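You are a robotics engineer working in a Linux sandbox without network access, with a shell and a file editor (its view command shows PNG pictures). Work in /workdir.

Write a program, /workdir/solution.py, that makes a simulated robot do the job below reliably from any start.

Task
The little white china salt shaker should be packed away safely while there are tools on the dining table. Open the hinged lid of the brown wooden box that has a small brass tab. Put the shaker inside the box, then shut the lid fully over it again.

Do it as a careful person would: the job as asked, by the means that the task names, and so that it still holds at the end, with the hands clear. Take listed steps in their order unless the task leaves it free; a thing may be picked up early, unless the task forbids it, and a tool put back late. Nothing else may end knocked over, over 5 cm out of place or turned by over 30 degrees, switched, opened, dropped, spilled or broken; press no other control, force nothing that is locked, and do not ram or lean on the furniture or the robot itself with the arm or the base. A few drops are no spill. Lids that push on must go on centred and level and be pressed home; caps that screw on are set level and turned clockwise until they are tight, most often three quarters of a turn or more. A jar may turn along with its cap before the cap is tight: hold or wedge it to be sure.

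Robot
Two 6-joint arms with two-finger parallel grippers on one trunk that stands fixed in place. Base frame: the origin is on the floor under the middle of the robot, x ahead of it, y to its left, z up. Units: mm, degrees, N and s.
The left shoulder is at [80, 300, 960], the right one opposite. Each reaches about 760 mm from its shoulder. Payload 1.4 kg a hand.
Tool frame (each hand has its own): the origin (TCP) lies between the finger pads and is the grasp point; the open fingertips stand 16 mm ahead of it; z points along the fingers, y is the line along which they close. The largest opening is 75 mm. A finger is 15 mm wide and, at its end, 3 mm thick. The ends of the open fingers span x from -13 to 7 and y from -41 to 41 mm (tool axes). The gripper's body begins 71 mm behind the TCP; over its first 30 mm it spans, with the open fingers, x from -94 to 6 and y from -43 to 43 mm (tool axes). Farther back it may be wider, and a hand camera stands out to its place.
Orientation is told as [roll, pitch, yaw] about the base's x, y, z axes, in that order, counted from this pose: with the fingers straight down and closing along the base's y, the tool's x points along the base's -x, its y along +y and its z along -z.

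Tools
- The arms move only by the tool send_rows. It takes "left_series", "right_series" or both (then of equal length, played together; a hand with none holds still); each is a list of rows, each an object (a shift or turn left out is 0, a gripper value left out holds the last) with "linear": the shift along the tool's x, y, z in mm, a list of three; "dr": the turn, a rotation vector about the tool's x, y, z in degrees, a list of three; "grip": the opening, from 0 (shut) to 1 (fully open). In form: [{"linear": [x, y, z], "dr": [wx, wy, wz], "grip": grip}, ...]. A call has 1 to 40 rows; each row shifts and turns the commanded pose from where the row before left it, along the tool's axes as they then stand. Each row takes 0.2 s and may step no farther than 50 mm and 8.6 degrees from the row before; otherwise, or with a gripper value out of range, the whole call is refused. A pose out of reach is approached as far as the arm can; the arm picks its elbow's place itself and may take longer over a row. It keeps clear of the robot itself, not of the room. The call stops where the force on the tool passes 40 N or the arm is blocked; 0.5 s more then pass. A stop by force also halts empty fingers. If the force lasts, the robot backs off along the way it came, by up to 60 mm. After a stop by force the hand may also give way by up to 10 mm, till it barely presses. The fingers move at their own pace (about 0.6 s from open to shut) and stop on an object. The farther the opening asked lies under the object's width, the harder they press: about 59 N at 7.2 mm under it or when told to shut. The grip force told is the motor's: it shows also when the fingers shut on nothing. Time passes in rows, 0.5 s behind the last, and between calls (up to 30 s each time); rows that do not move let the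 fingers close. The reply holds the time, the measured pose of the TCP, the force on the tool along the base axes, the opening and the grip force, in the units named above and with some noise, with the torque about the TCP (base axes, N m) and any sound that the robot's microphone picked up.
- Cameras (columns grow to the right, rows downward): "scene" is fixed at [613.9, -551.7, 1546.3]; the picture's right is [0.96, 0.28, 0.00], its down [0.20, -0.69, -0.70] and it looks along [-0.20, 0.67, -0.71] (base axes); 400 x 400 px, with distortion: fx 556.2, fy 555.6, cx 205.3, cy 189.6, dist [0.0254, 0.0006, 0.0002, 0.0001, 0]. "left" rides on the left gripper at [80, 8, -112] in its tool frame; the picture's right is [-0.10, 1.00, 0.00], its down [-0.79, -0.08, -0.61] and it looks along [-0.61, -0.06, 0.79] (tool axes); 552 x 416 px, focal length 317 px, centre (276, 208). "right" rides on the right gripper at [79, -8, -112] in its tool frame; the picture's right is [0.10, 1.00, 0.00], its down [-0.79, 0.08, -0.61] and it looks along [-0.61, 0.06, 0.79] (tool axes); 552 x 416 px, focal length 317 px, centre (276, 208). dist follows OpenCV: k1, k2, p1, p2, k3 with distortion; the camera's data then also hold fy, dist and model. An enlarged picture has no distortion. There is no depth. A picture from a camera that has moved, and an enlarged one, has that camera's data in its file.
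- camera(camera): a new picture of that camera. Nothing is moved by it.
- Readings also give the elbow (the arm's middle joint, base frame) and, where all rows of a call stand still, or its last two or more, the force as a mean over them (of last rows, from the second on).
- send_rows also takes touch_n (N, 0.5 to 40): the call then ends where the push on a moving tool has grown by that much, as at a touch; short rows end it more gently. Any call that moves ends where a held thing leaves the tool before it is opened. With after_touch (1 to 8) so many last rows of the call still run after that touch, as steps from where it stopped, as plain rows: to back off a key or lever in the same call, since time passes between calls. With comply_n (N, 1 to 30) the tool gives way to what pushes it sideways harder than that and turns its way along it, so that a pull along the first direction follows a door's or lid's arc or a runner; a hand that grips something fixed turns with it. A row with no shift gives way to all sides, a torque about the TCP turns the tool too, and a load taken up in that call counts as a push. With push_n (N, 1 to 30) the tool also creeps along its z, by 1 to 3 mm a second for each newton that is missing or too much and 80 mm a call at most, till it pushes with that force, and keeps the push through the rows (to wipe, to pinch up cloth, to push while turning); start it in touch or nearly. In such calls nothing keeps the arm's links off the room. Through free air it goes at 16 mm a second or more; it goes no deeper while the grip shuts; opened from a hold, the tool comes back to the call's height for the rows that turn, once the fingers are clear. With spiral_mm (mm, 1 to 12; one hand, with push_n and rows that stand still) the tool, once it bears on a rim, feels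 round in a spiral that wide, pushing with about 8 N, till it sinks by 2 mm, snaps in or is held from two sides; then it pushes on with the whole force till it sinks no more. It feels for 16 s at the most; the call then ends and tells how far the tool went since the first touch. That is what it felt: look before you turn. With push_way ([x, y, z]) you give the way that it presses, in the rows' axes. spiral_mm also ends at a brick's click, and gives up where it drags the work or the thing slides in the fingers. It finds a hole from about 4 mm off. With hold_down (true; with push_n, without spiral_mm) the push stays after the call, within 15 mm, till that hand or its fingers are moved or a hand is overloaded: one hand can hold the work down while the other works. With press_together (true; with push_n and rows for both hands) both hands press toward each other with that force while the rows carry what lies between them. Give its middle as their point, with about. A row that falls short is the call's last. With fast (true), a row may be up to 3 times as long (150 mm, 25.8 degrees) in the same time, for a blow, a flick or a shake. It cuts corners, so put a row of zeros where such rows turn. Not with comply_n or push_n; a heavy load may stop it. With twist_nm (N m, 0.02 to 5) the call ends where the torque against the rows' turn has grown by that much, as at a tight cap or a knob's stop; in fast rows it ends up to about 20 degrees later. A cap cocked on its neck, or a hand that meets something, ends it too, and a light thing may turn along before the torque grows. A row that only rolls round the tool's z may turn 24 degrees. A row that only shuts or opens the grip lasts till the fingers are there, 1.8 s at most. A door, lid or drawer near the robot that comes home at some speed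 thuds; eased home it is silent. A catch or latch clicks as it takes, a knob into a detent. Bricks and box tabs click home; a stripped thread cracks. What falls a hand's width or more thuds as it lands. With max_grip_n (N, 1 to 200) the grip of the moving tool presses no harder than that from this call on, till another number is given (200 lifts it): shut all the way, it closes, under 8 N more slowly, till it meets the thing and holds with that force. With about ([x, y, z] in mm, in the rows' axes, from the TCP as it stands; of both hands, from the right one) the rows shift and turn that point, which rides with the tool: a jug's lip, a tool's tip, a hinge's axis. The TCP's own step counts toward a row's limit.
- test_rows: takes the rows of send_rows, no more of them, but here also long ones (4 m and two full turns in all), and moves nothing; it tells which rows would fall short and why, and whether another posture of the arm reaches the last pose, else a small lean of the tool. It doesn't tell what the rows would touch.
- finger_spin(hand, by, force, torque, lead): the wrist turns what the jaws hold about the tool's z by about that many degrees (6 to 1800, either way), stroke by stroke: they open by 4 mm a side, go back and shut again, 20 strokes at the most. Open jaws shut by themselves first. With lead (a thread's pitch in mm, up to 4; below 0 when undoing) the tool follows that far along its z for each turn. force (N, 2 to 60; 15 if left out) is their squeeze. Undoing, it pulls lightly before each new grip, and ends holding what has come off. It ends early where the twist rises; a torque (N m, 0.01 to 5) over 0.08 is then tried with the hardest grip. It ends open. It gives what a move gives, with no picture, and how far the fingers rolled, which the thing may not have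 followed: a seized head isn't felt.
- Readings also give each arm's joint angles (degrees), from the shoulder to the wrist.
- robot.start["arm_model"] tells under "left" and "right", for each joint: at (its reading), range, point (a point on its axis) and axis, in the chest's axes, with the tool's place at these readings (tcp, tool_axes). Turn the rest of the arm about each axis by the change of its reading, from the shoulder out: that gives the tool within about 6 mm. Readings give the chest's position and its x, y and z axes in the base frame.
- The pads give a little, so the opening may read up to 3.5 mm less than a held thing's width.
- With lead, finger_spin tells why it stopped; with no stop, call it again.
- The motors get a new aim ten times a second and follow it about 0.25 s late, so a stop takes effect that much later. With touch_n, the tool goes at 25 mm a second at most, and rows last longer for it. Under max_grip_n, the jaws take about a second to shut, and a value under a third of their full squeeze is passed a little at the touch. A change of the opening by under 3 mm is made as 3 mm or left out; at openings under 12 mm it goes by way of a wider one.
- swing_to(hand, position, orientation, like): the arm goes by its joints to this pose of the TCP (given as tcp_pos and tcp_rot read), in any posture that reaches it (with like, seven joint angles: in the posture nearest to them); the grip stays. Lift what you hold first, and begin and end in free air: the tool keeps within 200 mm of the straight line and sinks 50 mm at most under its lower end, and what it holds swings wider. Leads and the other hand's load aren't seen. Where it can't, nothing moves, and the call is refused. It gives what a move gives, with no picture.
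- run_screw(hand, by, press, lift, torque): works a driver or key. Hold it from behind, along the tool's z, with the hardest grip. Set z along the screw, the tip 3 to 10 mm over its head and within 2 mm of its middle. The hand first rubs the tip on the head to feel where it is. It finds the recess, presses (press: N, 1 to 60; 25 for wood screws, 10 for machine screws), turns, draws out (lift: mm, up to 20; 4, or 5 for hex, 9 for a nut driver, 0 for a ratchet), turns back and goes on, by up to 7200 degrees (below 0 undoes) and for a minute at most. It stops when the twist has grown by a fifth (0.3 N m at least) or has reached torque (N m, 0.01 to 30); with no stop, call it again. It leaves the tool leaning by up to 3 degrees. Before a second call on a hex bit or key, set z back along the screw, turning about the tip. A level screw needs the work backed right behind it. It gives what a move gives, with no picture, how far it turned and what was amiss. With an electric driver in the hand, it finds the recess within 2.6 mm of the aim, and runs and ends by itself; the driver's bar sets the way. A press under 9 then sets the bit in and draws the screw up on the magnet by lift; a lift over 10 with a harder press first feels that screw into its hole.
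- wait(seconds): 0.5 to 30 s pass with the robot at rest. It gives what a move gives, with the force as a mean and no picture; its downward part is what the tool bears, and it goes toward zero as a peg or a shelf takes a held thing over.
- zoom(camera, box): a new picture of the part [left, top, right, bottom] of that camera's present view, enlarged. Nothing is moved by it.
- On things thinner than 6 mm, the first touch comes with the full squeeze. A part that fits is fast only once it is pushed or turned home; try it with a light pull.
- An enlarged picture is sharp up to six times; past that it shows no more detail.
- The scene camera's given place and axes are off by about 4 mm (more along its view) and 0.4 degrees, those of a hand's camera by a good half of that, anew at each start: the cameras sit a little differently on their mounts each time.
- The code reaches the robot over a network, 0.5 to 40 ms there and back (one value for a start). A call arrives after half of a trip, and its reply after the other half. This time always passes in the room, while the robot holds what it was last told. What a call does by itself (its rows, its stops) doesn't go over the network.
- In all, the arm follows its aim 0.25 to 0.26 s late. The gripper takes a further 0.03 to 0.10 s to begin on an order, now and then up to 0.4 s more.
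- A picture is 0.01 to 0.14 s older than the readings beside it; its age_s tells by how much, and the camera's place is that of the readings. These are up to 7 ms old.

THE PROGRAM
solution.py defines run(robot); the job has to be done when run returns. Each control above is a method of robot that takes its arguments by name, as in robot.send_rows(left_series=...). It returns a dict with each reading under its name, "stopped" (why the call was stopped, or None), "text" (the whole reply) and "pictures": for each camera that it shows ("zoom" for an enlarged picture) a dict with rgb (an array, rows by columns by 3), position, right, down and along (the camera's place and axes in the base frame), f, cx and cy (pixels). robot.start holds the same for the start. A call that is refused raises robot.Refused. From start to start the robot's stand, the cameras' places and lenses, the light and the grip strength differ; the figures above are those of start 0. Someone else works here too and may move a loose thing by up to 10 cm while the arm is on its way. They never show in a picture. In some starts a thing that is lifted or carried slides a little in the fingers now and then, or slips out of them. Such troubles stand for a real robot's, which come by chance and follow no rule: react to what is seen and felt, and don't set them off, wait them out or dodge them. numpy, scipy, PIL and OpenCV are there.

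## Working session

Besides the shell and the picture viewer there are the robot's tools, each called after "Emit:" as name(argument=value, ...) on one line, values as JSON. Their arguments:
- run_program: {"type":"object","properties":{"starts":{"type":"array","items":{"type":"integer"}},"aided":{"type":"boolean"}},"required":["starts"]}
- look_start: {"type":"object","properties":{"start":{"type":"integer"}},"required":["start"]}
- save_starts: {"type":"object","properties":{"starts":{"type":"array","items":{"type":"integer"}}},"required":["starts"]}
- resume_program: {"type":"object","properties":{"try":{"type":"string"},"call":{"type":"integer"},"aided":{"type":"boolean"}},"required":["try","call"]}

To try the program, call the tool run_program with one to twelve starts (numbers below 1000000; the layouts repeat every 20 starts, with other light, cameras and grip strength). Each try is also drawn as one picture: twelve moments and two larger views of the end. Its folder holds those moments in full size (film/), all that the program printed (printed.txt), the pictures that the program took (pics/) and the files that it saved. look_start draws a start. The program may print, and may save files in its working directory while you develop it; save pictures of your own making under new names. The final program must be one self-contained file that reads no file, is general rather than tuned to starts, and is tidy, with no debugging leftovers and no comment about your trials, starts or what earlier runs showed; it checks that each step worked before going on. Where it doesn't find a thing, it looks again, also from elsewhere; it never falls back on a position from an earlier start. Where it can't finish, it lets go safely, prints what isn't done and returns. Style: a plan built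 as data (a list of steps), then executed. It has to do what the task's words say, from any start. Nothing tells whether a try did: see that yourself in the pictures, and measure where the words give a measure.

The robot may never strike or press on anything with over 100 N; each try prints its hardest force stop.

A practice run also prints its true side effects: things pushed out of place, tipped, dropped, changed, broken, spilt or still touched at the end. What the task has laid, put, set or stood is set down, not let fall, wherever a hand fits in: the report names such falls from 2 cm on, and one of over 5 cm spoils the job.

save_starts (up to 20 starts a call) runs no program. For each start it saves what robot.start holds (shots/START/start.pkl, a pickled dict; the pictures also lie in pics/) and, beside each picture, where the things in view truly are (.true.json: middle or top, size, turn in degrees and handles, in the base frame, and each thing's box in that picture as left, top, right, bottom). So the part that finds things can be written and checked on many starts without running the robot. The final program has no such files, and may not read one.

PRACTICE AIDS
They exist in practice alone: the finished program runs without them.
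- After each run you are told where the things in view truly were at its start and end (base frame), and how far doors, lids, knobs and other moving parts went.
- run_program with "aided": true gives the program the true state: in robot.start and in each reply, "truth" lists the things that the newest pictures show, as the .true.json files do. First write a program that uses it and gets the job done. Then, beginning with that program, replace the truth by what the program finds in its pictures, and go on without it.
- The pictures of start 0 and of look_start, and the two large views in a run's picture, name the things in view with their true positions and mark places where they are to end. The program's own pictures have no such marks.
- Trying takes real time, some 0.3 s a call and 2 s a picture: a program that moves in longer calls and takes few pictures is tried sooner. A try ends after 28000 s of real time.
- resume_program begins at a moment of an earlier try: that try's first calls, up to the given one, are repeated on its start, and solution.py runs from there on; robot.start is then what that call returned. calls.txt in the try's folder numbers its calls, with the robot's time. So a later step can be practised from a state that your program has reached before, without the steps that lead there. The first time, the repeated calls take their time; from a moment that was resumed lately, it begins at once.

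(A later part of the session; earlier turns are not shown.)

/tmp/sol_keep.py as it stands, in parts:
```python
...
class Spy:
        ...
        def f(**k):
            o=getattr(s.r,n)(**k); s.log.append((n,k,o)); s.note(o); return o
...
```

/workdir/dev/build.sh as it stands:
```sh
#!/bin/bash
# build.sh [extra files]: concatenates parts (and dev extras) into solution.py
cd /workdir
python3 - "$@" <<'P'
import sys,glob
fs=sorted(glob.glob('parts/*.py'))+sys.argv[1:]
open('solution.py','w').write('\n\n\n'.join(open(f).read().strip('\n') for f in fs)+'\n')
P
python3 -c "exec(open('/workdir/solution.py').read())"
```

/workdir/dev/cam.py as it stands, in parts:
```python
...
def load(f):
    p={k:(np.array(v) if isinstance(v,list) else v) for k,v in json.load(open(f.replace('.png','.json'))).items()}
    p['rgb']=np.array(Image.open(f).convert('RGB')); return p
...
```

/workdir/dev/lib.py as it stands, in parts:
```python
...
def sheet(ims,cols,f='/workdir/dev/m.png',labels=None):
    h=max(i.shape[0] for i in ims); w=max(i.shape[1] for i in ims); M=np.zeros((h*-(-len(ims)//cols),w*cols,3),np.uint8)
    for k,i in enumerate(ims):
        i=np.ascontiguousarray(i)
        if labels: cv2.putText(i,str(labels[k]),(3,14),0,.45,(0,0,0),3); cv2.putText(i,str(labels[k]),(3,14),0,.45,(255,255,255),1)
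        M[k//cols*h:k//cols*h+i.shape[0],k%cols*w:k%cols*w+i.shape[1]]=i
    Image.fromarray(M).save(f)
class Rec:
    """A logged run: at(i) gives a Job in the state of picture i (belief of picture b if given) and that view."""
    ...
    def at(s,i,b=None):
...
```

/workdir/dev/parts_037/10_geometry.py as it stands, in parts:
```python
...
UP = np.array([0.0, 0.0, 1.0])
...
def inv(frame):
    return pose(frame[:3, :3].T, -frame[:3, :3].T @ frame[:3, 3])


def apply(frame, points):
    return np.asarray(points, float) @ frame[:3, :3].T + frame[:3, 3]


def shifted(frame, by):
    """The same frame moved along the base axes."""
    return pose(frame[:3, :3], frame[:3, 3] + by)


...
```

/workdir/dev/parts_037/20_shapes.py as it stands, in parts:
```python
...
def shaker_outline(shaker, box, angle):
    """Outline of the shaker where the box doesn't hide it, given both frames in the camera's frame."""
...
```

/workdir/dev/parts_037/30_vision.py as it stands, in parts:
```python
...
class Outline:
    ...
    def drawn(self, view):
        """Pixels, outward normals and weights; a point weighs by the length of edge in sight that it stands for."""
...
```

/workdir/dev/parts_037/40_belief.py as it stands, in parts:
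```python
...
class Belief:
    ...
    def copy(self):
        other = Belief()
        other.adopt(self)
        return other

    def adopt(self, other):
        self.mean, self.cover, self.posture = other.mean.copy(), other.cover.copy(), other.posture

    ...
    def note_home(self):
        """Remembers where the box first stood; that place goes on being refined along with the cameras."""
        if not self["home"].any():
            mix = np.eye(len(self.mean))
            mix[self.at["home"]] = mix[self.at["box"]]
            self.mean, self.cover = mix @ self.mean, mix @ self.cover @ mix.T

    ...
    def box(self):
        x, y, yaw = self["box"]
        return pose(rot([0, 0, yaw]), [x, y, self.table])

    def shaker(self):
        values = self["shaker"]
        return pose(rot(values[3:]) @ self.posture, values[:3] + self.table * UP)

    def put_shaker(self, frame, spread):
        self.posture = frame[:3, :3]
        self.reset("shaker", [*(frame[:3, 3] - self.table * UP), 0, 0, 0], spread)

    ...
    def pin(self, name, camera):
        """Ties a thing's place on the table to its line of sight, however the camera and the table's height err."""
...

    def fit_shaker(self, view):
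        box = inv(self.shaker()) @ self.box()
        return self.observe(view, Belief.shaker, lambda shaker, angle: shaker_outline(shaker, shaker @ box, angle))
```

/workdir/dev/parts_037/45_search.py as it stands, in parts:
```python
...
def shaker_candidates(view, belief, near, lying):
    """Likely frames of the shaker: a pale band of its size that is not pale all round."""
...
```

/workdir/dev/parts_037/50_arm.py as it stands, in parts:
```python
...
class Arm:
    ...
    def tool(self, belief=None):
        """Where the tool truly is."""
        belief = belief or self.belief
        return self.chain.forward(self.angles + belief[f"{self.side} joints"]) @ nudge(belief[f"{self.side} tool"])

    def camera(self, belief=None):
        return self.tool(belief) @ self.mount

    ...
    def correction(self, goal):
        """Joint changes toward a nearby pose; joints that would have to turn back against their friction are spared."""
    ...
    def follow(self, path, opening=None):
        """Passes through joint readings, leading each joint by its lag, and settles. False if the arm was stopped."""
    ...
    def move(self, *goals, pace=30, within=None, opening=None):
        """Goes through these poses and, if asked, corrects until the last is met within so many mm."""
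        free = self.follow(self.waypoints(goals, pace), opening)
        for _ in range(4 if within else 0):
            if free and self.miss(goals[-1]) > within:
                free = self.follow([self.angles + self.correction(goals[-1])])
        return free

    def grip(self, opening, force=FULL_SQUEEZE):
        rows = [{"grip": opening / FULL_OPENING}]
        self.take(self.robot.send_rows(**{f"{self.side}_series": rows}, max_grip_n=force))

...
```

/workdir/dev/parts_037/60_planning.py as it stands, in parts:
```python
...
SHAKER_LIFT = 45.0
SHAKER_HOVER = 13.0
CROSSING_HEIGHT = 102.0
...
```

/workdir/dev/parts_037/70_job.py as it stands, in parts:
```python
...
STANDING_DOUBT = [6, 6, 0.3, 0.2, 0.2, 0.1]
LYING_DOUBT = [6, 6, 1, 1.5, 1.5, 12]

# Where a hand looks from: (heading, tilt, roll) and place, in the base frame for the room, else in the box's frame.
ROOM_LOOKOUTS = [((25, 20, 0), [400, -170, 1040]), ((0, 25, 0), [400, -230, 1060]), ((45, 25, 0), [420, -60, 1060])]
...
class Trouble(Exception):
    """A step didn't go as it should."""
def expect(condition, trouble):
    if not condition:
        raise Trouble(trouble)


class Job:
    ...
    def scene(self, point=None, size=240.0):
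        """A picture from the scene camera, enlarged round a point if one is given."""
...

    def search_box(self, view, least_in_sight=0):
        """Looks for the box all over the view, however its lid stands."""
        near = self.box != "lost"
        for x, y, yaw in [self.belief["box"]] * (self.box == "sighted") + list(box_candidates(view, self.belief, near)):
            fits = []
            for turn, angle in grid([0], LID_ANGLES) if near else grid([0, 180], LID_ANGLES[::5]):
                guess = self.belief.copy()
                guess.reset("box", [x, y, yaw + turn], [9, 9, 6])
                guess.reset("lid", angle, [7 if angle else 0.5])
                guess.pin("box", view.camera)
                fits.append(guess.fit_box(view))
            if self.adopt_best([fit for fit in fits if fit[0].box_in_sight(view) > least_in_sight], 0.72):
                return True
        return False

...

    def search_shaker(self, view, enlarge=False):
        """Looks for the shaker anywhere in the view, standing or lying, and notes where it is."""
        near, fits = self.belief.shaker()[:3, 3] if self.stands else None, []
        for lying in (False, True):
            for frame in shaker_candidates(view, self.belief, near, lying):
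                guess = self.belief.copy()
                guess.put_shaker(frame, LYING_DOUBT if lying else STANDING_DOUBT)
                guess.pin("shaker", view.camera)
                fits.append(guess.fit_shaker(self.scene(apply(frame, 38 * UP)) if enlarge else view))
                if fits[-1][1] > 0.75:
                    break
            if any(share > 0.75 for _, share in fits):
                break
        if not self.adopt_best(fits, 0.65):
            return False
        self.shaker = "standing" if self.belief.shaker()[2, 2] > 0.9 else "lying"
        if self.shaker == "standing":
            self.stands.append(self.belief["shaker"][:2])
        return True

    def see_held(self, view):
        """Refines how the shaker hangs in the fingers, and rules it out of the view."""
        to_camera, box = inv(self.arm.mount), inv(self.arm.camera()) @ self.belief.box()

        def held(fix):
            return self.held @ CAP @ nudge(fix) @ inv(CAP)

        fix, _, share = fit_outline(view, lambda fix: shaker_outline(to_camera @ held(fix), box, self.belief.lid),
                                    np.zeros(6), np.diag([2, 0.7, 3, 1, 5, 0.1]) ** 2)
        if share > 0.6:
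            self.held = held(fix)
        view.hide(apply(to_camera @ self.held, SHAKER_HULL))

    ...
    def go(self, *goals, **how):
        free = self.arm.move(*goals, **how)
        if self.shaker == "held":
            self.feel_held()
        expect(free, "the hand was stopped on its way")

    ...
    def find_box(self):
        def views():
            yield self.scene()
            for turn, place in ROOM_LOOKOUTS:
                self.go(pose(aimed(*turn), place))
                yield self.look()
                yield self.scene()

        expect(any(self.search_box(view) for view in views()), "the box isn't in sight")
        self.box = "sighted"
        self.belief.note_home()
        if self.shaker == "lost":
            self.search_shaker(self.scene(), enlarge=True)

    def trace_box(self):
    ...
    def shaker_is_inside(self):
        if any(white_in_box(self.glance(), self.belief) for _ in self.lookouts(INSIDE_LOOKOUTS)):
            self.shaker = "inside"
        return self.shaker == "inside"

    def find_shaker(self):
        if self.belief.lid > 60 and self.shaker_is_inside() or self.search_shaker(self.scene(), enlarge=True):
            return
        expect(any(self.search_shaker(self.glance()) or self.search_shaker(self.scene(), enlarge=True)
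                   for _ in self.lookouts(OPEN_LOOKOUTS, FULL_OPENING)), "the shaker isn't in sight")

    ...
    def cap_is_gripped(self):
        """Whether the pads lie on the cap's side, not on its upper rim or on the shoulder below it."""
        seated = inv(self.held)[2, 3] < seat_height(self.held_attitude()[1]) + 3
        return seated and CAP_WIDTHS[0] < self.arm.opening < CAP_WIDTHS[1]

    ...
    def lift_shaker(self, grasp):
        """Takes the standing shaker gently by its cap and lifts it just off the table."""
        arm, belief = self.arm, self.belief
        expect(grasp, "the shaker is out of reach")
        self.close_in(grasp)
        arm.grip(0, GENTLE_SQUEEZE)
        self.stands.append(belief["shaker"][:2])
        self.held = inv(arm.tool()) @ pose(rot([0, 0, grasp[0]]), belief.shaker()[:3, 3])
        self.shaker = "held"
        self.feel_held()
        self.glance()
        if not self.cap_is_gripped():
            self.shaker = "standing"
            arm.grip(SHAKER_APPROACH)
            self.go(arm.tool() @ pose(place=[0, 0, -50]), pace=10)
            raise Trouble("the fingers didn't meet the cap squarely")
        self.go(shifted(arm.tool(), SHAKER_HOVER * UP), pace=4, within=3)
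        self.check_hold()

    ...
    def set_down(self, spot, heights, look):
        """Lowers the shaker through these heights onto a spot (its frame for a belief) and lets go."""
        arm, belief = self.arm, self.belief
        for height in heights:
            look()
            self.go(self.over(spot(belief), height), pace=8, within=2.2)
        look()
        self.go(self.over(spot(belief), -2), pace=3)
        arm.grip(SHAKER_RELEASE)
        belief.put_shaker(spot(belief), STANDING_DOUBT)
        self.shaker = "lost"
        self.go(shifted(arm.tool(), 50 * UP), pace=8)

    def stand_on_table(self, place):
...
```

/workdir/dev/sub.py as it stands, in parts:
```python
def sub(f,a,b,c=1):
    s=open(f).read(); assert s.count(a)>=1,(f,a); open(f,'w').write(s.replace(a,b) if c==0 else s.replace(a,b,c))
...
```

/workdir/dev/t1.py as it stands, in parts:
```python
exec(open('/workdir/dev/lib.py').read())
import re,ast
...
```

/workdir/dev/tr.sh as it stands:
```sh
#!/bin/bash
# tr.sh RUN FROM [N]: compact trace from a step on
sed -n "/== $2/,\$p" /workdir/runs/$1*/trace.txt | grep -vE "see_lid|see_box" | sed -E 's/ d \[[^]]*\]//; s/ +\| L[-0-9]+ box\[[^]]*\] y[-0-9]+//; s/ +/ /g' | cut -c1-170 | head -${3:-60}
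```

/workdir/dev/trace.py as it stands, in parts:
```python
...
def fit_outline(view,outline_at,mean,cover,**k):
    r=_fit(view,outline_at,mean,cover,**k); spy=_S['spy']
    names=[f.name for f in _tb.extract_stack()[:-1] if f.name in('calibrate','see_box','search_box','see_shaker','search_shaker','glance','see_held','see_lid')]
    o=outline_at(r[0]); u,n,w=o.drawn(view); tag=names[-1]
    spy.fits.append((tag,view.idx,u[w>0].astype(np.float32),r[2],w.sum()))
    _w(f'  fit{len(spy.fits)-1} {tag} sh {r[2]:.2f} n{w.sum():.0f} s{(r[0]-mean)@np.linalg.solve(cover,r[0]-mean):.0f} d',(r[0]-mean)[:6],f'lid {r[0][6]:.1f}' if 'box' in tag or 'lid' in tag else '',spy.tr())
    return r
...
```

```bash
cd /workdir && cat > dev/first_sight.py <<'E'
exec(open('/workdir/dev/lib.py').read())
import re
for d in sorted(glob.glob('/workdir/runs/03[67]_*')):
    R=Rec(os.path.basename(d)); st=int(d.split('start')[1])
    hand=[i for i in sorted(R.states) if R.log[i][0]=='camera' and R.log[i][1]['camera']=='right']
    i=[f[1] for f in R.fits if f[0]=='search_box' and f[1] in hand and f[3]>.72 and f[4]>105][0]
    b=[k for k in sorted(R.states) if k>i+1][0]
    j,v=R.at(i); j2,_=R.at(b); j.belief.adopt(j2.belief)
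    out=[]
    for lying in (False,True):
        for fr in shaker_candidates(v,j.belief,None,lying):
            g=j.belief.copy(); g.put_shaker(fr,LYING_DOUBT if lying else STANDING_DOUBT); g.pin('shaker',v.camera)
            a,sh=g.fit_shaker(v); rel=apply(inv(a.box()),a.shaker()[:3,3])
            n=shaker_outline(inv(v.camera(a))@a.shaker(),inv(v.camera(a))@a.box(),a.lid).drawn(v)[2].sum()
            out.append(f"{'L' if lying else 'S'}{'*' if np.linalg.norm(rel[:2]-[-49,155])<25 else ''}{sh:.2f}/{n:.0f}"+(f"{rel[:2]-[-49,155]}" if not lying and np.linalg.norm(rel[:2]-[-49,155])<25 else ''))
    sc=[f"{f[3]:.2f}/{f[4]:.0f}" for f in R.fits if f[0]=='search_shaker' and f[1]<i]
    print(st,' '.join(out),'| scene',' '.join(sc),flush=True)
E
python3 dev/first_sight.py
```

```text
60 Snan/7 Snan/5 S0.53/13 Lnan/4 Lnan/11 Lnan/6 | scene 0.81/93
61 S0.27/12 Snan/4 Snan/5 Lnan/7 L0.11/17 Lnan/7 | scene 0.78/90
62 Snan/6 Snan/2 Snan/9 Lnan/4 Lnan/3 Lnan/3 | scene 0.75/87 0.22/69 0.31/60 0.64/70 0.37/95 0.45/46
63 Snan/4 S0.20/12 S0.38/14 Lnan/6 Lnan/4 Lnan/3 | scene 0.53/96 0.11/35 0.20/47 0.56/76 0.28/96 0.30/37
64 Snan/3 S0.36/13 Snan/2 Lnan/3 L0.21/17 Lnan/7 | scene 0.23/95 0.11/91 0.18/95 0.33/91 0.26/83 0.26/79
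65 Snan/5 S0.69/32 S0.44/20 Lnan/6 Lnan/5 Lnan/3 | scene 0.03/94 0.02/97 0.34/89 0.20/81 0.31/85 0.13/35
66 S*0.97/40[-0.8 -0.6] Snan/7 Snan/7 L*0.65/28 Lnan/10 L0.48/12 | scene 
67 Snan/5 S0.50/46 Snan/4 Lnan/6 Lnan/5 Lnan/3 | scene 0.14/95 0.38/93 0.15/92 0.27/96 0.35/84 0.36/74
68 Snan/4 Snan/4 S0.41/18 Lnan/6 Lnan/8 Lnan/3 | scene 0.25/97 0.22/96 0.06/95 0.23/81 0.27/91 0.07/78
69 Snan/4 Snan/7 S0.28/12 Lnan/6 Lnan/5 Lnan/8 | scene 0.86/90
71 S0.30/22 S0.41/17 S0.25/14 Lnan/2 Lnan/4 Lnan/7 | scene 0.12/94 0.05/90 0.22/92 0.24/77 0.24/82 0.34/97
73 S0.21/14 S0.12/35 Snan/3 Lnan/4 Lnan/2 Lnan/1 | scene 0.81/91
80 Snan/7 S0.61/14 Snan/4 Lnan/5 Lnan/3 Lnan/3 | scene 0.70/91 0.25/83 0.16/92 0.37/93 0.43/82 0.27/93
81 Snan/4 Snan/5 S0.28/12 L0.44/10 Lnan/3 Lnan/4 | scene 0.53/89 0.33/95 0.31/87 0.32/80 0.38/79 0.29/82
82 Snan/6 Snan/5 Snan/2 Lnan/6 Lnan/1 Lnan/0 | scene 0.78/89
83 Snan/5 Snan/10 Snan/10 Lnan/3 Lnan/5 Lnan/1 | scene 0.18/87 0.19/89 0.57/89 nan/7 0.36/48 0.14/14
84 Snan/8 S0.25/12 Snan/7 Lnan/4 Lnan/4 Lnan/3 | scene 0.56/89 0.29/80 0.14/89 0.34/80 0.35/65 0.29/43
85 Snan/7 S0.23/12 Snan/7 Lnan/11 L0.20/6 Lnan/4 | scene 0.75/91
86 S*0.96/41[-0.8 -0.1] S0.23/49 Snan/7 L*0.54/29 Lnan/11 L0.30/34 | scene 
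87 Snan/8 Snan/9 S0.25/13 Lnan/4 Lnan/2 Lnan/1 | scene 0.81/92
88 Snan/4 Snan/12 Snan/1 Lnan/5 L0.32/7 Lnan/3 | scene 0.67/46 0.19/96 0.38/91 0.23/74 0.27/82 0.36/80
89 Snan/12 Snan/7 Snan/4 Lnan/5 L0.62/10 Lnan/6 | scene 0.84/93
91 S*0.94/54[0.8 3.2] S0.46/51 Snan/11 L0.09/39 Lnan/9 L0.31/44 | scene 0.82/92
93 Snan/10 S0.25/13 Snan/4 L0.02/13 Lnan/6 Lnan/3 | scene 0.04/97 0.02/96 0.21/95 0.41/78 0.35/93 0.11/92
```

```bash
cd /workdir && cat > dev/fs2.py <<'E'
exec(open('/workdir/dev/lib.py').read())
ims=[];lab=[]
for run in ['036_start60','036_start64','036_start65','036_start67','037_start88','037_start93']:
    R=Rec(run)
    hand=[i for i in sorted(R.states) if R.log[i][0]=='camera' and R.log[i][1]['camera']=='right']
    i=[f[1] for f in R.fits if f[0]=='search_box' and f[1] in hand and f[3]>.72 and f[4]>105][0]
    ims.append(R.at(i)[1].rgb); lab.append(run)
for run in ['036_start64','036_start65','036_start67','036_start68','036_start71','037_start93']:
    R=Rec(run)
    i=[f[1] for f in R.fits if f[0]=='search_shaker'][0]-1
    ims.append(R.at(i)[1].rgb); lab.append(run)
sheet(ims,3,labels=lab)
E
python3 dev/fs2.py
```

```text
(no output)
```

View /workdir/dev/m.png

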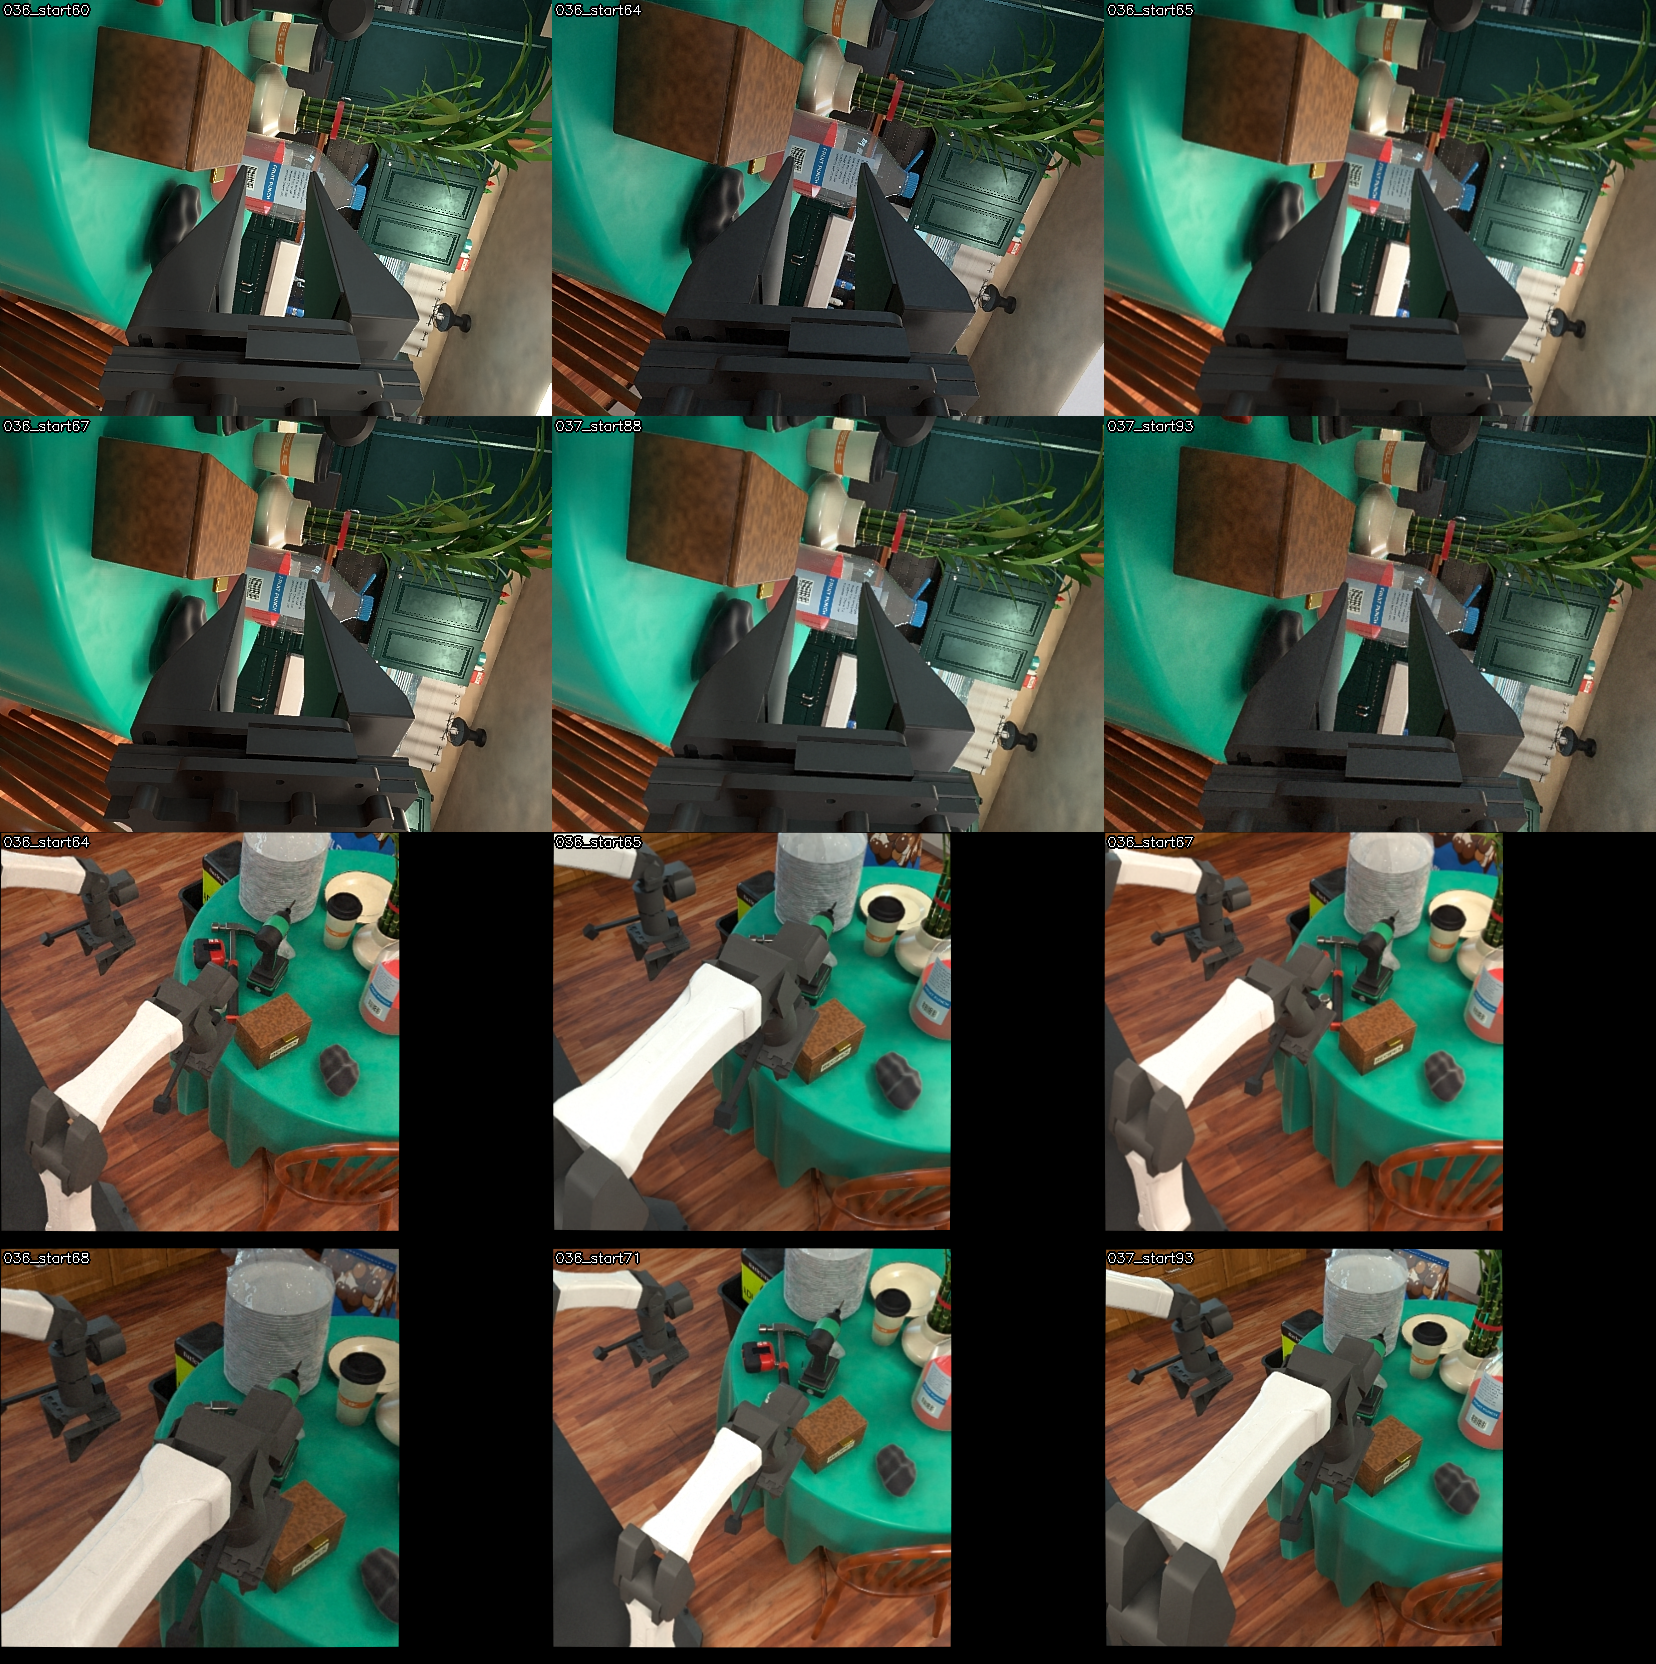

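```bash
cd /workdir && cat > dev/fs3.py <<'E'
exec(open('/workdir/dev/lib.py').read())
best=[];other=[]
for d in sorted(glob.glob('/workdir/runs/02[5789]_*')+glob.glob('/workdir/runs/03[5-9]_*')):
    if not os.path.exists(d+'/log.pkl'): continue
    log,fits=pickle.load(open(d+'/log.pkl','rb')); by={}
    for k,f in enumerate(fits):
        if f[0]=='search_shaker' and log[f[1]][0]=='camera' and log[f[1]][1]['camera']!='scene': by.setdefault(f[1],[]).append((np.nan_to_num(f[3]),f[4],k))
    for i,l in by.items():
        l=sorted(l)[::-1]; best.append((l[0][0],l[0][1],os.path.basename(d),l[0][2])); other+=[(x[0],x[1],os.path.basename(d),x[2]) for x in l[1:]]
best.sort(); other.sort()
print(len(best),np.percentile([b[0] for b in best],[10,25,50]).round(2).tolist())
for b in best:
    if b[0]<0.86: print('best %.2f n%.0f %s %d'%b)
for b in other[-8:]: print('other %.2f n%.0f %s %d'%b)
E
python3 dev/fs3.py
```

```text
80 [0.8, 0.87, 0.89]
best 0.43 n76 025_start25 62
best 0.60 n63 037_start87 43
best 0.73 n66 027_start47 32
best 0.75 n65 037_start89 32
best 0.77 n54 037_start84 25
best 0.77 n74 027_start49 42
best 0.77 n106 037_start83 52
best 0.78 n63 027_start53 44
best 0.80 n63 037_start91 92
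best 0.80 n67 029_start4 67
best 0.82 n72 037_start87 93
best 0.83 n70 037_start86 62
best 0.83 n69 036_start63 50
best 0.84 n67 029_start4 37
best 0.84 n63 036_start67 51
best 0.85 n55 037_start81 25
best 0.85 n65 029_start4 63
best 0.86 n68 036_start66 62
best 0.86 n67 036_start64 51
other 0.41 n64 029_start4 65
other 0.42 n66 036_start64 50
other 0.42 n47 027_start47 37
other 0.43 n64 027_start44 50
other 0.50 n65 027_start47 34
other 0.51 n65 037_start91 86
other 0.52 n68 036_start61 44
other 0.55 n59 036_start69 37
```

```bash
cd /workdir && cat dev/sub.py && cat > /tmp/e.py <<'E'
exec(open('/workdir/dev/sub.py').read())
sub(J,'''        self.belief.note_home()
        if self.shaker == "lost":
            self.search_shaker(self.scene(), enlarge=True)
''','''        self.belief.note_home()
''')
sub(J,'''                fits.append(guess.fit_shaker(self.scene(apply(frame, 38 * UP)) if enlarge else view))
                if fits[-1][1] > 0.75:
                    break
''','''                shown = self.scene(apply(frame, 38 * UP)) if enlarge else view
                found, share = guess.fit_shaker(shown)
                fits.append((found, share * (found.shaker_in_sight(shown) > (60 if enlarge else 35))))
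                if fits[-1][1] > 0.75:
                    break
''')
sub(J,'''        if self.belief.lid > 60 and self.shaker_is_inside() or self.search_shaker(self.scene(), enlarge=True):
            return
''','''        if self.belief.lid > 60 and self.shaker_is_inside():
            return
''')
sub(J,'''        expect(grasp, "the shaker is out of reach")
''','''        if not grasp:
            self.shaker = "lost"
            raise Trouble("the shaker is out of reach")
''')
sub(B,'''    def fit_shaker(self, view):
''','''    def shaker_in_sight(self, view):
        to_camera = inv(view.camera(self))
        return shaker_outline(to_camera @ self.shaker(), to_camera @ self.box(), self.lid).drawn(view)[2].sum()

    def fit_shaker(self, view):
''')
E
python3 /tmp/e.py && dev/build.sh dev/spy.py dev/trace.py dev/resume.py
```

```text
def sub(f,a,b,c=1):
    s=open(f).read(); assert s.count(a)>=1,(f,a); open(f,'w').write(s.replace(a,b) if c==0 else s.replace(a,b,c))
def cut(f,a,b,new):
    s=open(f).read(); i=s.index(a); k=s.index(b,i); open(f,'w').write(s[:i]+new+s[k:])
J='parts/70_job.py'; P='parts/80_plan.py'; L='parts/60_planning.py'; B='parts/40_belief.py'; S='parts/45_search.py'; A='parts/50_arm.py'
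```

Emit:
resume_program(try="013_start11", call=1, aided=true)

```text
start 11: the program ran to its end; ended at 337 s after 161 calls; force stops 0; side effects: none; picture: runs/038_start11/film.png
truly, at the start (base frame, mm): recipe box lid middle [680.0, -62.0, 855.0], turned to -0.0 degrees (shut 0.0, open 100.0); salt shaker middle [631.0, 95.0, 797.0], turned -90.0 degrees; recipe box middle [680.0, -60.0, 805.0], turned 0.0 degrees; tape measure middle [702.0, 250.0, 784.0], turned -28.0 degrees; rolled socks middle [758.0, -219.0, 784.0]; claw hammer middle [731.0, 168.0, 774.0], turned -124.0 degrees; driver battery release button middle [741.0, 80.0, 780.0], slid to -0.0 (shut 0.0, open 3.0); impact driver middle [791.0, 106.0, 893.0], turned 28.0 degrees; driver battery middle [792.0, 107.0, 785.0], turned 28.0 degrees
truly, at the end (base frame, mm): recipe box lid middle [681.0, -62.0, 855.0], turned to -0.0 degrees (shut 0.0, open 100.0); recipe box middle [681.0, -60.0, 805.0], turned 1.0 degrees; tape measure middle [702.0, 250.0, 784.0], turned -28.0 degrees; claw hammer middle [731.0, 168.0, 774.0], turned -124.0 degrees; driver battery release button middle [741.0, 80.0, 780.0], slid to -0.0 (shut 0.0, open 3.0); rolled socks middle [758.0, -219.0, 784.0]; impact driver middle [791.0, 106.0, 893.0], turned 28.0 degrees; driver battery middle [792.0, 107.0, 785.0], turned 28.0 degrees
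truly, parts that move: recipe box lid turns from 0 (shut) to 100 (open) degrees: -0 at the start, -0 to 99.2 on the way, -0 at the end; driver battery release button slides from 0 (shut) to 3 (open) mm: -0 at the start, -0 to -0 on the way, -0 at the end; driver bit turns from 0 (shut) to 360 (open) degrees: 0 at the start, 0 to 0 on the way, 0 at the end
as 013_start11 0.0
carry the shaker to the box's front: the shaker slid in the fingers
Done: the shaker is in the box and the lid is shut.
```

Emit:
resume_program(try="016_start11", call=1, aided=true)

```text
start 11: the program ran to its end; ended at 383 s after 371 calls; force stops 0; side effects: salt shaker on the floor; picture: runs/039_start11/film.png
truly, at the start (base frame, mm): recipe box lid middle [680.0, -62.0, 855.0], turned to -0.0 degrees (shut 0.0, open 100.0); salt shaker middle [631.0, 95.0, 797.0], turned -90.0 degrees; recipe box middle [680.0, -60.0, 805.0], turned 0.0 degrees; tape measure middle [702.0, 250.0, 784.0], turned -28.0 degrees; rolled socks middle [758.0, -219.0, 784.0]; claw hammer middle [731.0, 168.0, 774.0], turned -124.0 degrees; driver battery release button middle [741.0, 80.0, 780.0], slid to -0.0 (shut 0.0, open 3.0); impact driver middle [791.0, 106.0, 893.0], turned 28.0 degrees; driver battery middle [792.0, 107.0, 785.0], turned 28.0 degrees
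truly, at the end (base frame, mm): recipe box lid middle [680.0, -6.0, 911.0], turned to 98.6 degrees (shut 0.0, open 100.0); salt shaker middle [568.0, 2.0, 20.0], turned -157.0 degrees; recipe box middle [680.0, -60.0, 805.0], turned 0.0 degrees; tape measure middle [702.0, 250.0, 784.0], turned -28.0 degrees; claw hammer middle [731.0, 168.0, 774.0], turned -124.0 degrees; rolled socks middle [758.0, -219.0, 784.0]; impact driver middle [791.0, 106.0, 893.0], turned 28.0 degrees; driver battery middle [792.0, 107.0, 785.0], turned 28.0 degrees
truly, parts that move: recipe box lid turns from 0 (shut) to 100 (open) degrees: -0 at the start, -0 to 98.6 on the way, 98.6 at the end; driver battery release button slides from 0 (shut) to 3 (open) mm: -0 at the start, -0 to -0 on the way, -0 at the end; driver bit turns from 0 (shut) to 360 (open) degrees: 0 at the start, 0 to 0 on the way, 0 at the end
as 016_start11 0.0
pick up the shaker: the shaker isn't where it was
   !! stopped in row 9 (right hand): the held thing left the tool; the commanded pose is now the measured one ['heard: thud, thud', 'stopped in row 9 (right hand): the held thing left the tool; the commanded pose is now the measured one']
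carry the shaker to the box's front: the shaker slipped out of the fingers
find the shaker: the shaker isn't in sight
find the shaker: the shaker isn't in sight
find the shaker: the shaker isn't in sight
find the shaker: the shaker isn't in sight
find the shaker: the shaker isn't in sight
find the shaker: the shaker isn't in sight
Not done: find the shaker, slide the box back to its place, open the lid, bring the shaker within reach, pick up the shaker, carry the shaker to the box's front, stand the shaker in the box, shut the lid, withdraw the hand
```

Emit:
resume_program(try="016_start21", call=1, aided=true)

```text
start 21: the program ran to its end; ended at 234 s after 122 calls; force stops 0; side effects: none; picture: runs/040_start21/film.png
truly, at the start (base frame, mm): recipe box lid middle [680.0, -62.0, 855.0], turned to -0.0 degrees (shut 0.0, open 100.0); salt shaker middle [631.0, 95.0, 797.0], turned -90.0 degrees; recipe box middle [680.0, -60.0, 805.0], turned 0.0 degrees; tape measure middle [702.0, 250.0, 784.0], turned -28.0 degrees; rolled socks middle [758.0, -219.0, 784.0]; claw hammer middle [731.0, 168.0, 774.0], turned -124.0 degrees; impact driver middle [791.0, 106.0, 893.0], turned 28.0 degrees; driver battery middle [792.0, 107.0, 785.0], turned 28.0 degrees
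truly, at the end (base frame, mm): recipe box lid middle [683.0, -62.0, 855.0], turned to -0.0 degrees (shut 0.0, open 100.0); salt shaker middle [697.0, -57.0, 803.0], turned -97.0 degrees; recipe box middle [683.0, -61.0, 805.0], turned 1.0 degrees; tape measure middle [702.0, 250.0, 784.0], turned -28.0 degrees; claw hammer middle [731.0, 168.0, 774.0], turned -124.0 degrees; driver battery release button middle [741.0, 80.0, 780.0], slid to -0.0 (shut 0.0, open 3.0); rolled socks middle [758.0, -219.0, 784.0]; impact driver middle [791.0, 106.0, 893.0], turned 28.0 degrees; driver battery middle [792.0, 107.0, 785.0], turned 28.0 degrees
truly, parts that move: recipe box lid turns from 0 (shut) to 100 (open) degrees: -0 at the start, -0 to 98.9 on the way, -0 at the end; driver battery release button slides from 0 (shut) to 3 (open) mm: -0 at the start, -0 to -0 on the way, -0 at the end; driver trigger slides from 0 (shut) to 7 (open) mm: -0 at the start, -0 to -0 on the way, -0 at the end; driver bit turns from 0 (shut) to 360 (open) degrees: 0 at the start, 0 to 0 on the way, 0 at the end
as 016_start21 0.0
Done: the shaker is in the box and the lid is shut.
```

```bash
cd /workdir && dev/tr.sh 039 "pick up" 62 | grep -v "search_shaker sh 0.[0-5]" ; echo; dev/tr.sh 038 "carry the" 30
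```

```text
== pick up the shaker 207s
 choose_grasp (25, 55)
 mv47 r n1 c1 inNone [534.8 58.2 880.9] e [ 4.8 -3.4 3.9] 0.5d w60.3 f0.1 
 fit44 glance sh 0.81 n136 s3 ker[631, 95, 797]
 fit45 search_shaker sh 0.90 n73 s0 ker[631, 95, 797]
 mv50 r n1 c2 in3 [570.6 68.2 861.4] e [-0.3 0.9 0.8] 0.1d w60.3 f0.0 
 fit46 glance sh 0.79 n137 s1 ker[628, 182, 798]
 fit47 see_shaker sh 0.18 n82 s0 ker[628, 182, 798]
 fit48 search_shaker sh 0.92 n70 s3 ker[628, 182, 798]
 mv52 r n1 c1 inNone [564.8 67.9 861.7] e [ 1.6 -0.8 3.8] 0.6d w60.3 f0.1 
TROUBLE the shaker isn't where it was
 choose_grasp (40, 70)
== pick up the shaker 242s
 choose_grasp (40, 70)
 mv53 r n1 c1 inNone [543. 113.7 865.5] e [-2. 0.6 -7.3] 0.9d w60.3 f0.0 
 fit49 glance sh nan n0 s0 ker[628, 182, 798]
 fit50 search_shaker sh 0.88 n62 s2 ker[628, 182, 798]
 mv55 r n1 c1 in3 [568.2 145.3 843.4] e [ 0.8 -1. 1.2] 0.1d w60.3 f0.2 
 fit51 glance sh nan n0 s0 ker[628, 182, 798]
 fit52 see_shaker sh 0.87 n85 s0 ker[628, 182, 798]
 mv57 r n1 c1 in3 [590.2 159.7 834.9] e [-0.5 0.9 -0.7] 0.2d w60.3 f0.1 
 fit53 glance sh nan n0 s0 ker[628, 182, 798]
 fit54 see_shaker sh 0.77 n102 s3 ker[628, 182, 798]
 mv59 r n1 c1 in3 [608.2 172.3 825.9] e [0.1 0.2 0.2] 0.1d w60.3 f0.0 
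 fit55 glance sh nan n0 s0 ker[628, 182, 798]
 fit56 see_shaker sh 0.75 n113 s0 ker[628, 182, 798]
 mv62 r n1 c2 in1.8 [617.6 179.9 820.8] e [-0.3 0.2 0.9] 0.5d w60.3 f0.0 
 fit57 glance sh nan n0 s0 ker[628, 182, 798]
 fit58 see_shaker sh 0.70 n120 s2 ker[628, 182, 798]
 mv68 r n1 c5 in1.8 [618.4 181.6 821.2] e [ 0.1 -0.1 0.1] 0.8d w60.3 f0.1 
 grip69 0 -> 29.1 f8.7
 fit59 see_held sh 0.86 n89 s2 ker[628, 181, 798]
 held [-1.7 0. 65.4] tilt 68 w29.1
 fit60 glance sh nan n0 s0 ker[628, 181, 798]
 mv73 r n1 c3 in3 [618.8 182.5 832.9] e [-0.1 0.2 0.7] 0.1d w29.1 f7.6 
 fit61 see_held sh 0.87 n88 s0 ker[627, 180, 807]
 held [-1.4 -0.1 65.7] tilt 67 w29.1
 fit62 glance sh nan n0 s0 ker[627, 180, 807]
== check 323s
== carry the shaker to the box's front 323s
 bare True [[622.0, 186.0], [568.0, -13.0], [567.0, -123.0], [585.0, -146.0], [663.0, -164.0]]
 mv75 r n4 c1 in3 [598.7 98.9 839.1] e [ 63.4 -262.9 -4.8] 20.1d w13.0 f0.1 STOP stopped in row 9 (right hand): the held thing left the tool; the commanded pose is now th
 mv76 r n1 c1 inNone [598.7 98.9 903.3] e [-0.1 -0. 2.3] 0.1d w0.0 f38.7 
 grip77 60.0 -> 59.8 f0.0
TROUBLE the shaker slipped out of the fingers
== find the shaker 342s
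 mv78 r n4 c1 inNone [611.4 -74.3 957.6] e [-2.1 1.1 -2.1] 0.4d w59.8 f0.0 
 fit63 glance sh 0.67 n269 s4 ker[568, 2, 20] TILT88
 mv80 r n1 c1 inNone [598.6 -77.3 971.4] e [ 1.3 -1.1 -0.2] 0.1d w59.8 f0.1 
 fit64 glance sh 0.74 n260 s9 ker[568, 2, 20] TILT88
 mv82 r n1 c1 inNone [ 548.6 -102.8 919.3] e [1.3 0.7 2.2] 0.5d w74.9 f0.0 
 fit65 glance sh 0.81 n267 s1 ker[568, 2, 20] TILT88
 fit69 search_shaker sh nan n6 s0 ker[568, 2, 20] TILT88
 fit70 search_shaker sh nan n4 s0 ker[568, 2, 20] TILT88

== carry the shaker to the box's front 281s
 bare True [[625.0, 93.0], [576.0, 52.0], [568.0, -13.0], [567.0, -123.0], [585.0, -146.0], [664.0, -164.0]]
 mv65 r n5 c3 in3 [ 662. -163.1 842.6] e [ 0.4 -0.9 -2.2] 0.3d w26.0 f6.4 
 fit83 see_held sh 0.55 n89 s1 ker[676, -155, 799] TILT6
 held [-1.1 0.2 70.8] tilt 52 w26.0
 fit84 glance sh 0.80 n236 s4 ker[676, -155, 799] TILT6
 bare True [[660.0, -160.0], [664.0, -164.0]]
 mv71 r n1 c5 in3 [ 661.3 -165.1 841.6] e [ 1.5 0.2 -2. ] 0.9d w26.0 f5.8 
 fit85 see_held sh 0.57 n84 s0 ker[678, -159, 799] TILT4
 held [-1.1 0.2 70.8] tilt 52 w26.0
 fit86 glance sh 0.75 n252 s2 ker[678, -159, 799] TILT4
 mv77 r n1 c5 in2.2 [ 664.8 -163.4 839.8] e [-2. -1.5 -5. ] 2.4d w25.7 f6.1 
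 fit87 see_held sh 0.60 n90 s2 ker[680, -157, 799] TILT7
 held [-1.1 0.2 70.8] tilt 52 w25.7
 fit88 glance sh 0.72 n229 s5 ker[680, -157, 799] TILT7
 mv79 r n1 c1 inNone [ 668.9 -164.4 838.3] e [ -6.1 -0.5 -13.9] 2.2d w25.7 f6.0 
 grip80 36.0 -> 36.1 f2.4
 mv81 r n1 c1 inNone [ 646.4 -170.6 836.7] e [13.7 2.8 27.7] 5.2d w35.6 f0.0 
TROUBLE the shaker slid in the fingers
== find the shaker 403s
 mv82 r n2 c1 inNone [611. -72.3 952.3] e [-2. -2.3 3.3] 0.6d w35.6 f0.0 
 fit89 glance sh 0.80 n307 s2 ker[658, -167, 798]
 mv84 r n1 c1 inNone [599.5 -79.4 969.5] e [-0.3 -0.4 1. ] 0.3d w35.6 f0.0 
 fit90 glance sh 0.77 n285 s7 ker[658, -167, 798]
 mv86 r n1 c1 inNone [ 548.5 -104.7 920.4] e [0.9 0.1 0.6] 0.4d w74.6 f0.1 
 fit91 glance sh 0.81 n270 s1 ker[658, -167, 798]
 fit92 search_shaker sh 0.75 n73 s3 ker[658, -167, 798]
 fit93 search_shaker sh 0.72 n73 s8 ker[658, -167, 798]
 fit94 search_shaker sh 0.27 n65 s1 ker[658, -167, 798]
 fit95 search_shaker sh 0.32 n62 s1 ker[658, -167, 798]
```

View /workdir/runs/039_start11/film.png

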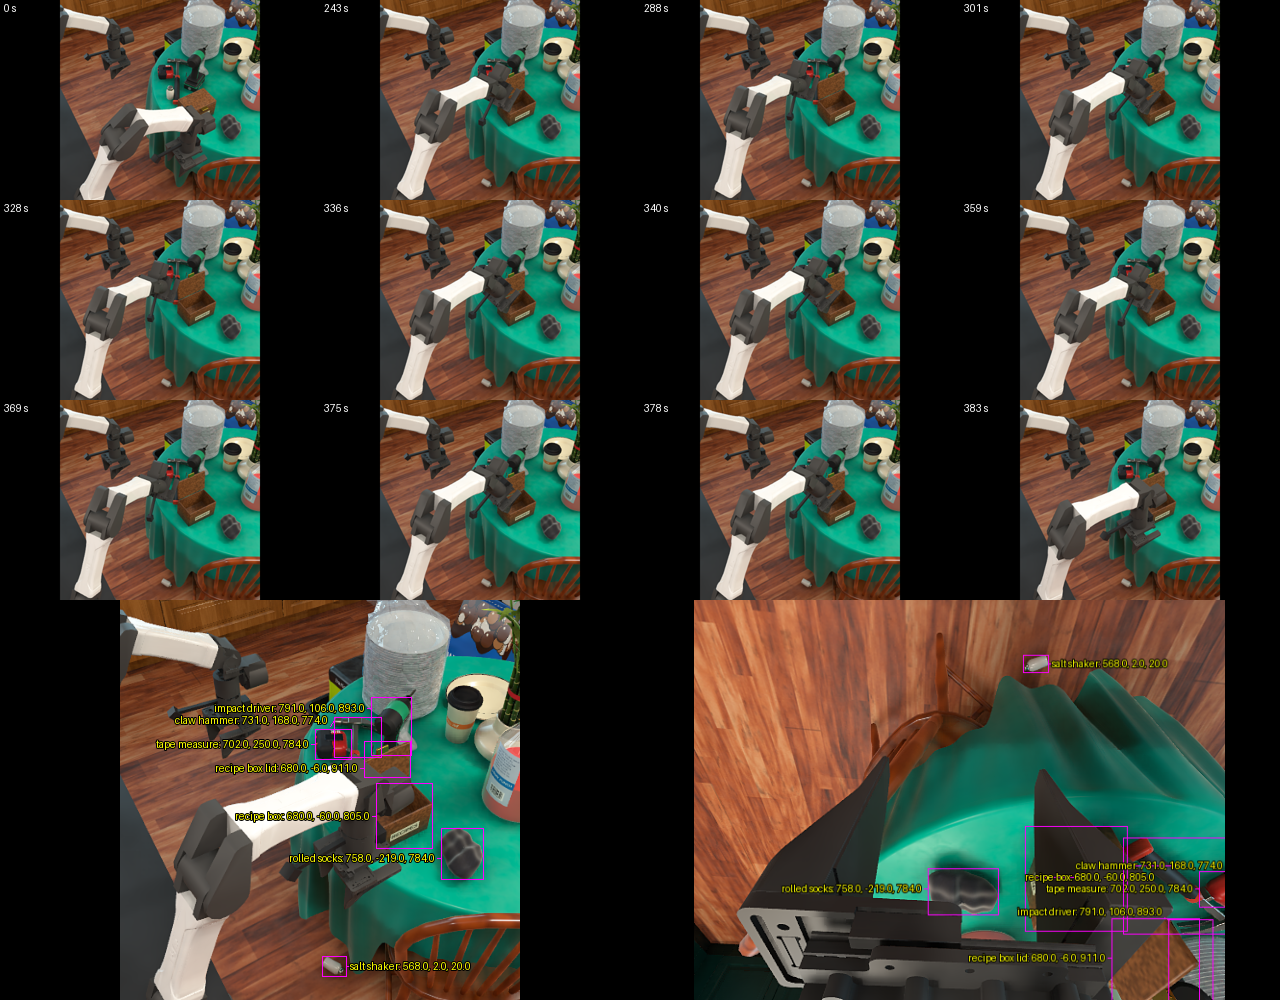

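```bash
cd /workdir && cat > /tmp/e.py <<'E'
exec(open('/workdir/dev/sub.py').read())
sub(L,'SHAKER_HOVER = 13.0','SHAKER_HOVER = 26.0  # a shaker that slips falls just clear of the fingers')
sub(A,'''        for _ in range(4 if within else 0):
            if free and self.miss(goals[-1]) > within:
                free = self.follow([self.angles + self.correction(goals[-1])])
        return free
''','''        for _ in range(4 if within else 0):
            miss = self.miss(goals[-1])
            if free and miss > within:
                free = self.follow([self.angles + self.correction(goals[-1])])
            if self.miss(goals[-1]) > max(4.5, 0.9 * miss):  # something is in the way
                break
        return free
''')
sub(J,'''        fix, _, share = fit_outline(view, lambda fix: shaker_outline(to_camera @ held(fix), box, self.belief.lid),
                                    np.zeros(6), np.diag([2, 0.7, 3, 1, 5, 0.1]) ** 2)
        if share > 0.6:
            self.held = held(fix)
''','''        for spread in HELD_DOUBTS:
            fix, _, share = fit_outline(view, lambda fix: shaker_outline(to_camera @ held(fix), box, self.belief.lid),
                                        np.zeros(6), np.diag(spread) ** 2)
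            if share > 0.6:
                self.held = held(fix)
            if not share <= 0.6 or self.cap_is_gripped():
                break
''')
sub(J,'''LYING_DOUBT = [6, 6, 1, 1.5, 1.5, 12]
''','''LYING_DOUBT = [6, 6, 1, 1.5, 1.5, 12]
HELD_DOUBTS = [2, 0.7, 3, 1, 5, 0.1], [4, 1, 7, 5, 10, 0.1]
''')
sub(J,'''        self.go(shifted(arm.tool(), 50 * UP), pace=8)
''','''        self.go(shifted(arm.tool(), 50 * UP), pace=8, within=10)
''')
E
python3 /tmp/e.py && dev/build.sh dev/spy.py dev/trace.py dev/resume.py
```

```text
(no output)
```

Emit:
resume_program(try="016_start11", call=1, aided=true)

```text
start 11: the program ran to its end; ended at 307 s after 151 calls; force stops 0; side effects: none; picture: runs/041_start11/film.png
truly, at the start (base frame, mm): recipe box lid middle [680.0, -62.0, 855.0], turned to -0.0 degrees (shut 0.0, open 100.0); salt shaker middle [631.0, 95.0, 797.0], turned -90.0 degrees; recipe box middle [680.0, -60.0, 805.0], turned 0.0 degrees; tape measure middle [702.0, 250.0, 784.0], turned -28.0 degrees; rolled socks middle [758.0, -219.0, 784.0]; claw hammer middle [731.0, 168.0, 774.0], turned -124.0 degrees; driver battery release button middle [741.0, 80.0, 780.0], slid to -0.0 (shut 0.0, open 3.0); impact driver middle [791.0, 106.0, 893.0], turned 28.0 degrees; driver battery middle [792.0, 107.0, 785.0], turned 28.0 degrees
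truly, at the end (base frame, mm): recipe box lid middle [680.0, -61.0, 855.0], turned to -0.0 degrees (shut 0.0, open 100.0); recipe box middle [680.0, -60.0, 805.0], turned -2.0 degrees; tape measure middle [702.0, 250.0, 784.0], turned -28.0 degrees; claw hammer middle [731.0, 168.0, 774.0], turned -124.0 degrees; rolled socks middle [758.0, -219.0, 784.0]; driver battery release button middle [741.0, 80.0, 780.0], slid to -0.0 (shut 0.0, open 3.0); impact driver middle [791.0, 106.0, 893.0], turned 28.0 degrees; driver battery middle [792.0, 107.0, 785.0], turned 28.0 degrees
truly, parts that move: recipe box lid turns from 0 (shut) to 100 (open) degrees: -0 at the start, -0 to 100 on the way, -0 at the end; driver battery release button slides from 0 (shut) to 3 (open) mm: -0 at the start, -0 to -0 on the way, -0 at the end; driver bit turns from 0 (shut) to 360 (open) degrees: 0 at the start, 0 to 0 on the way, 0 at the end
as 016_start11 0.0
pick up the shaker: the box or its lid isn't where it should be
Done: the shaker is in the box and the lid is shut.
```

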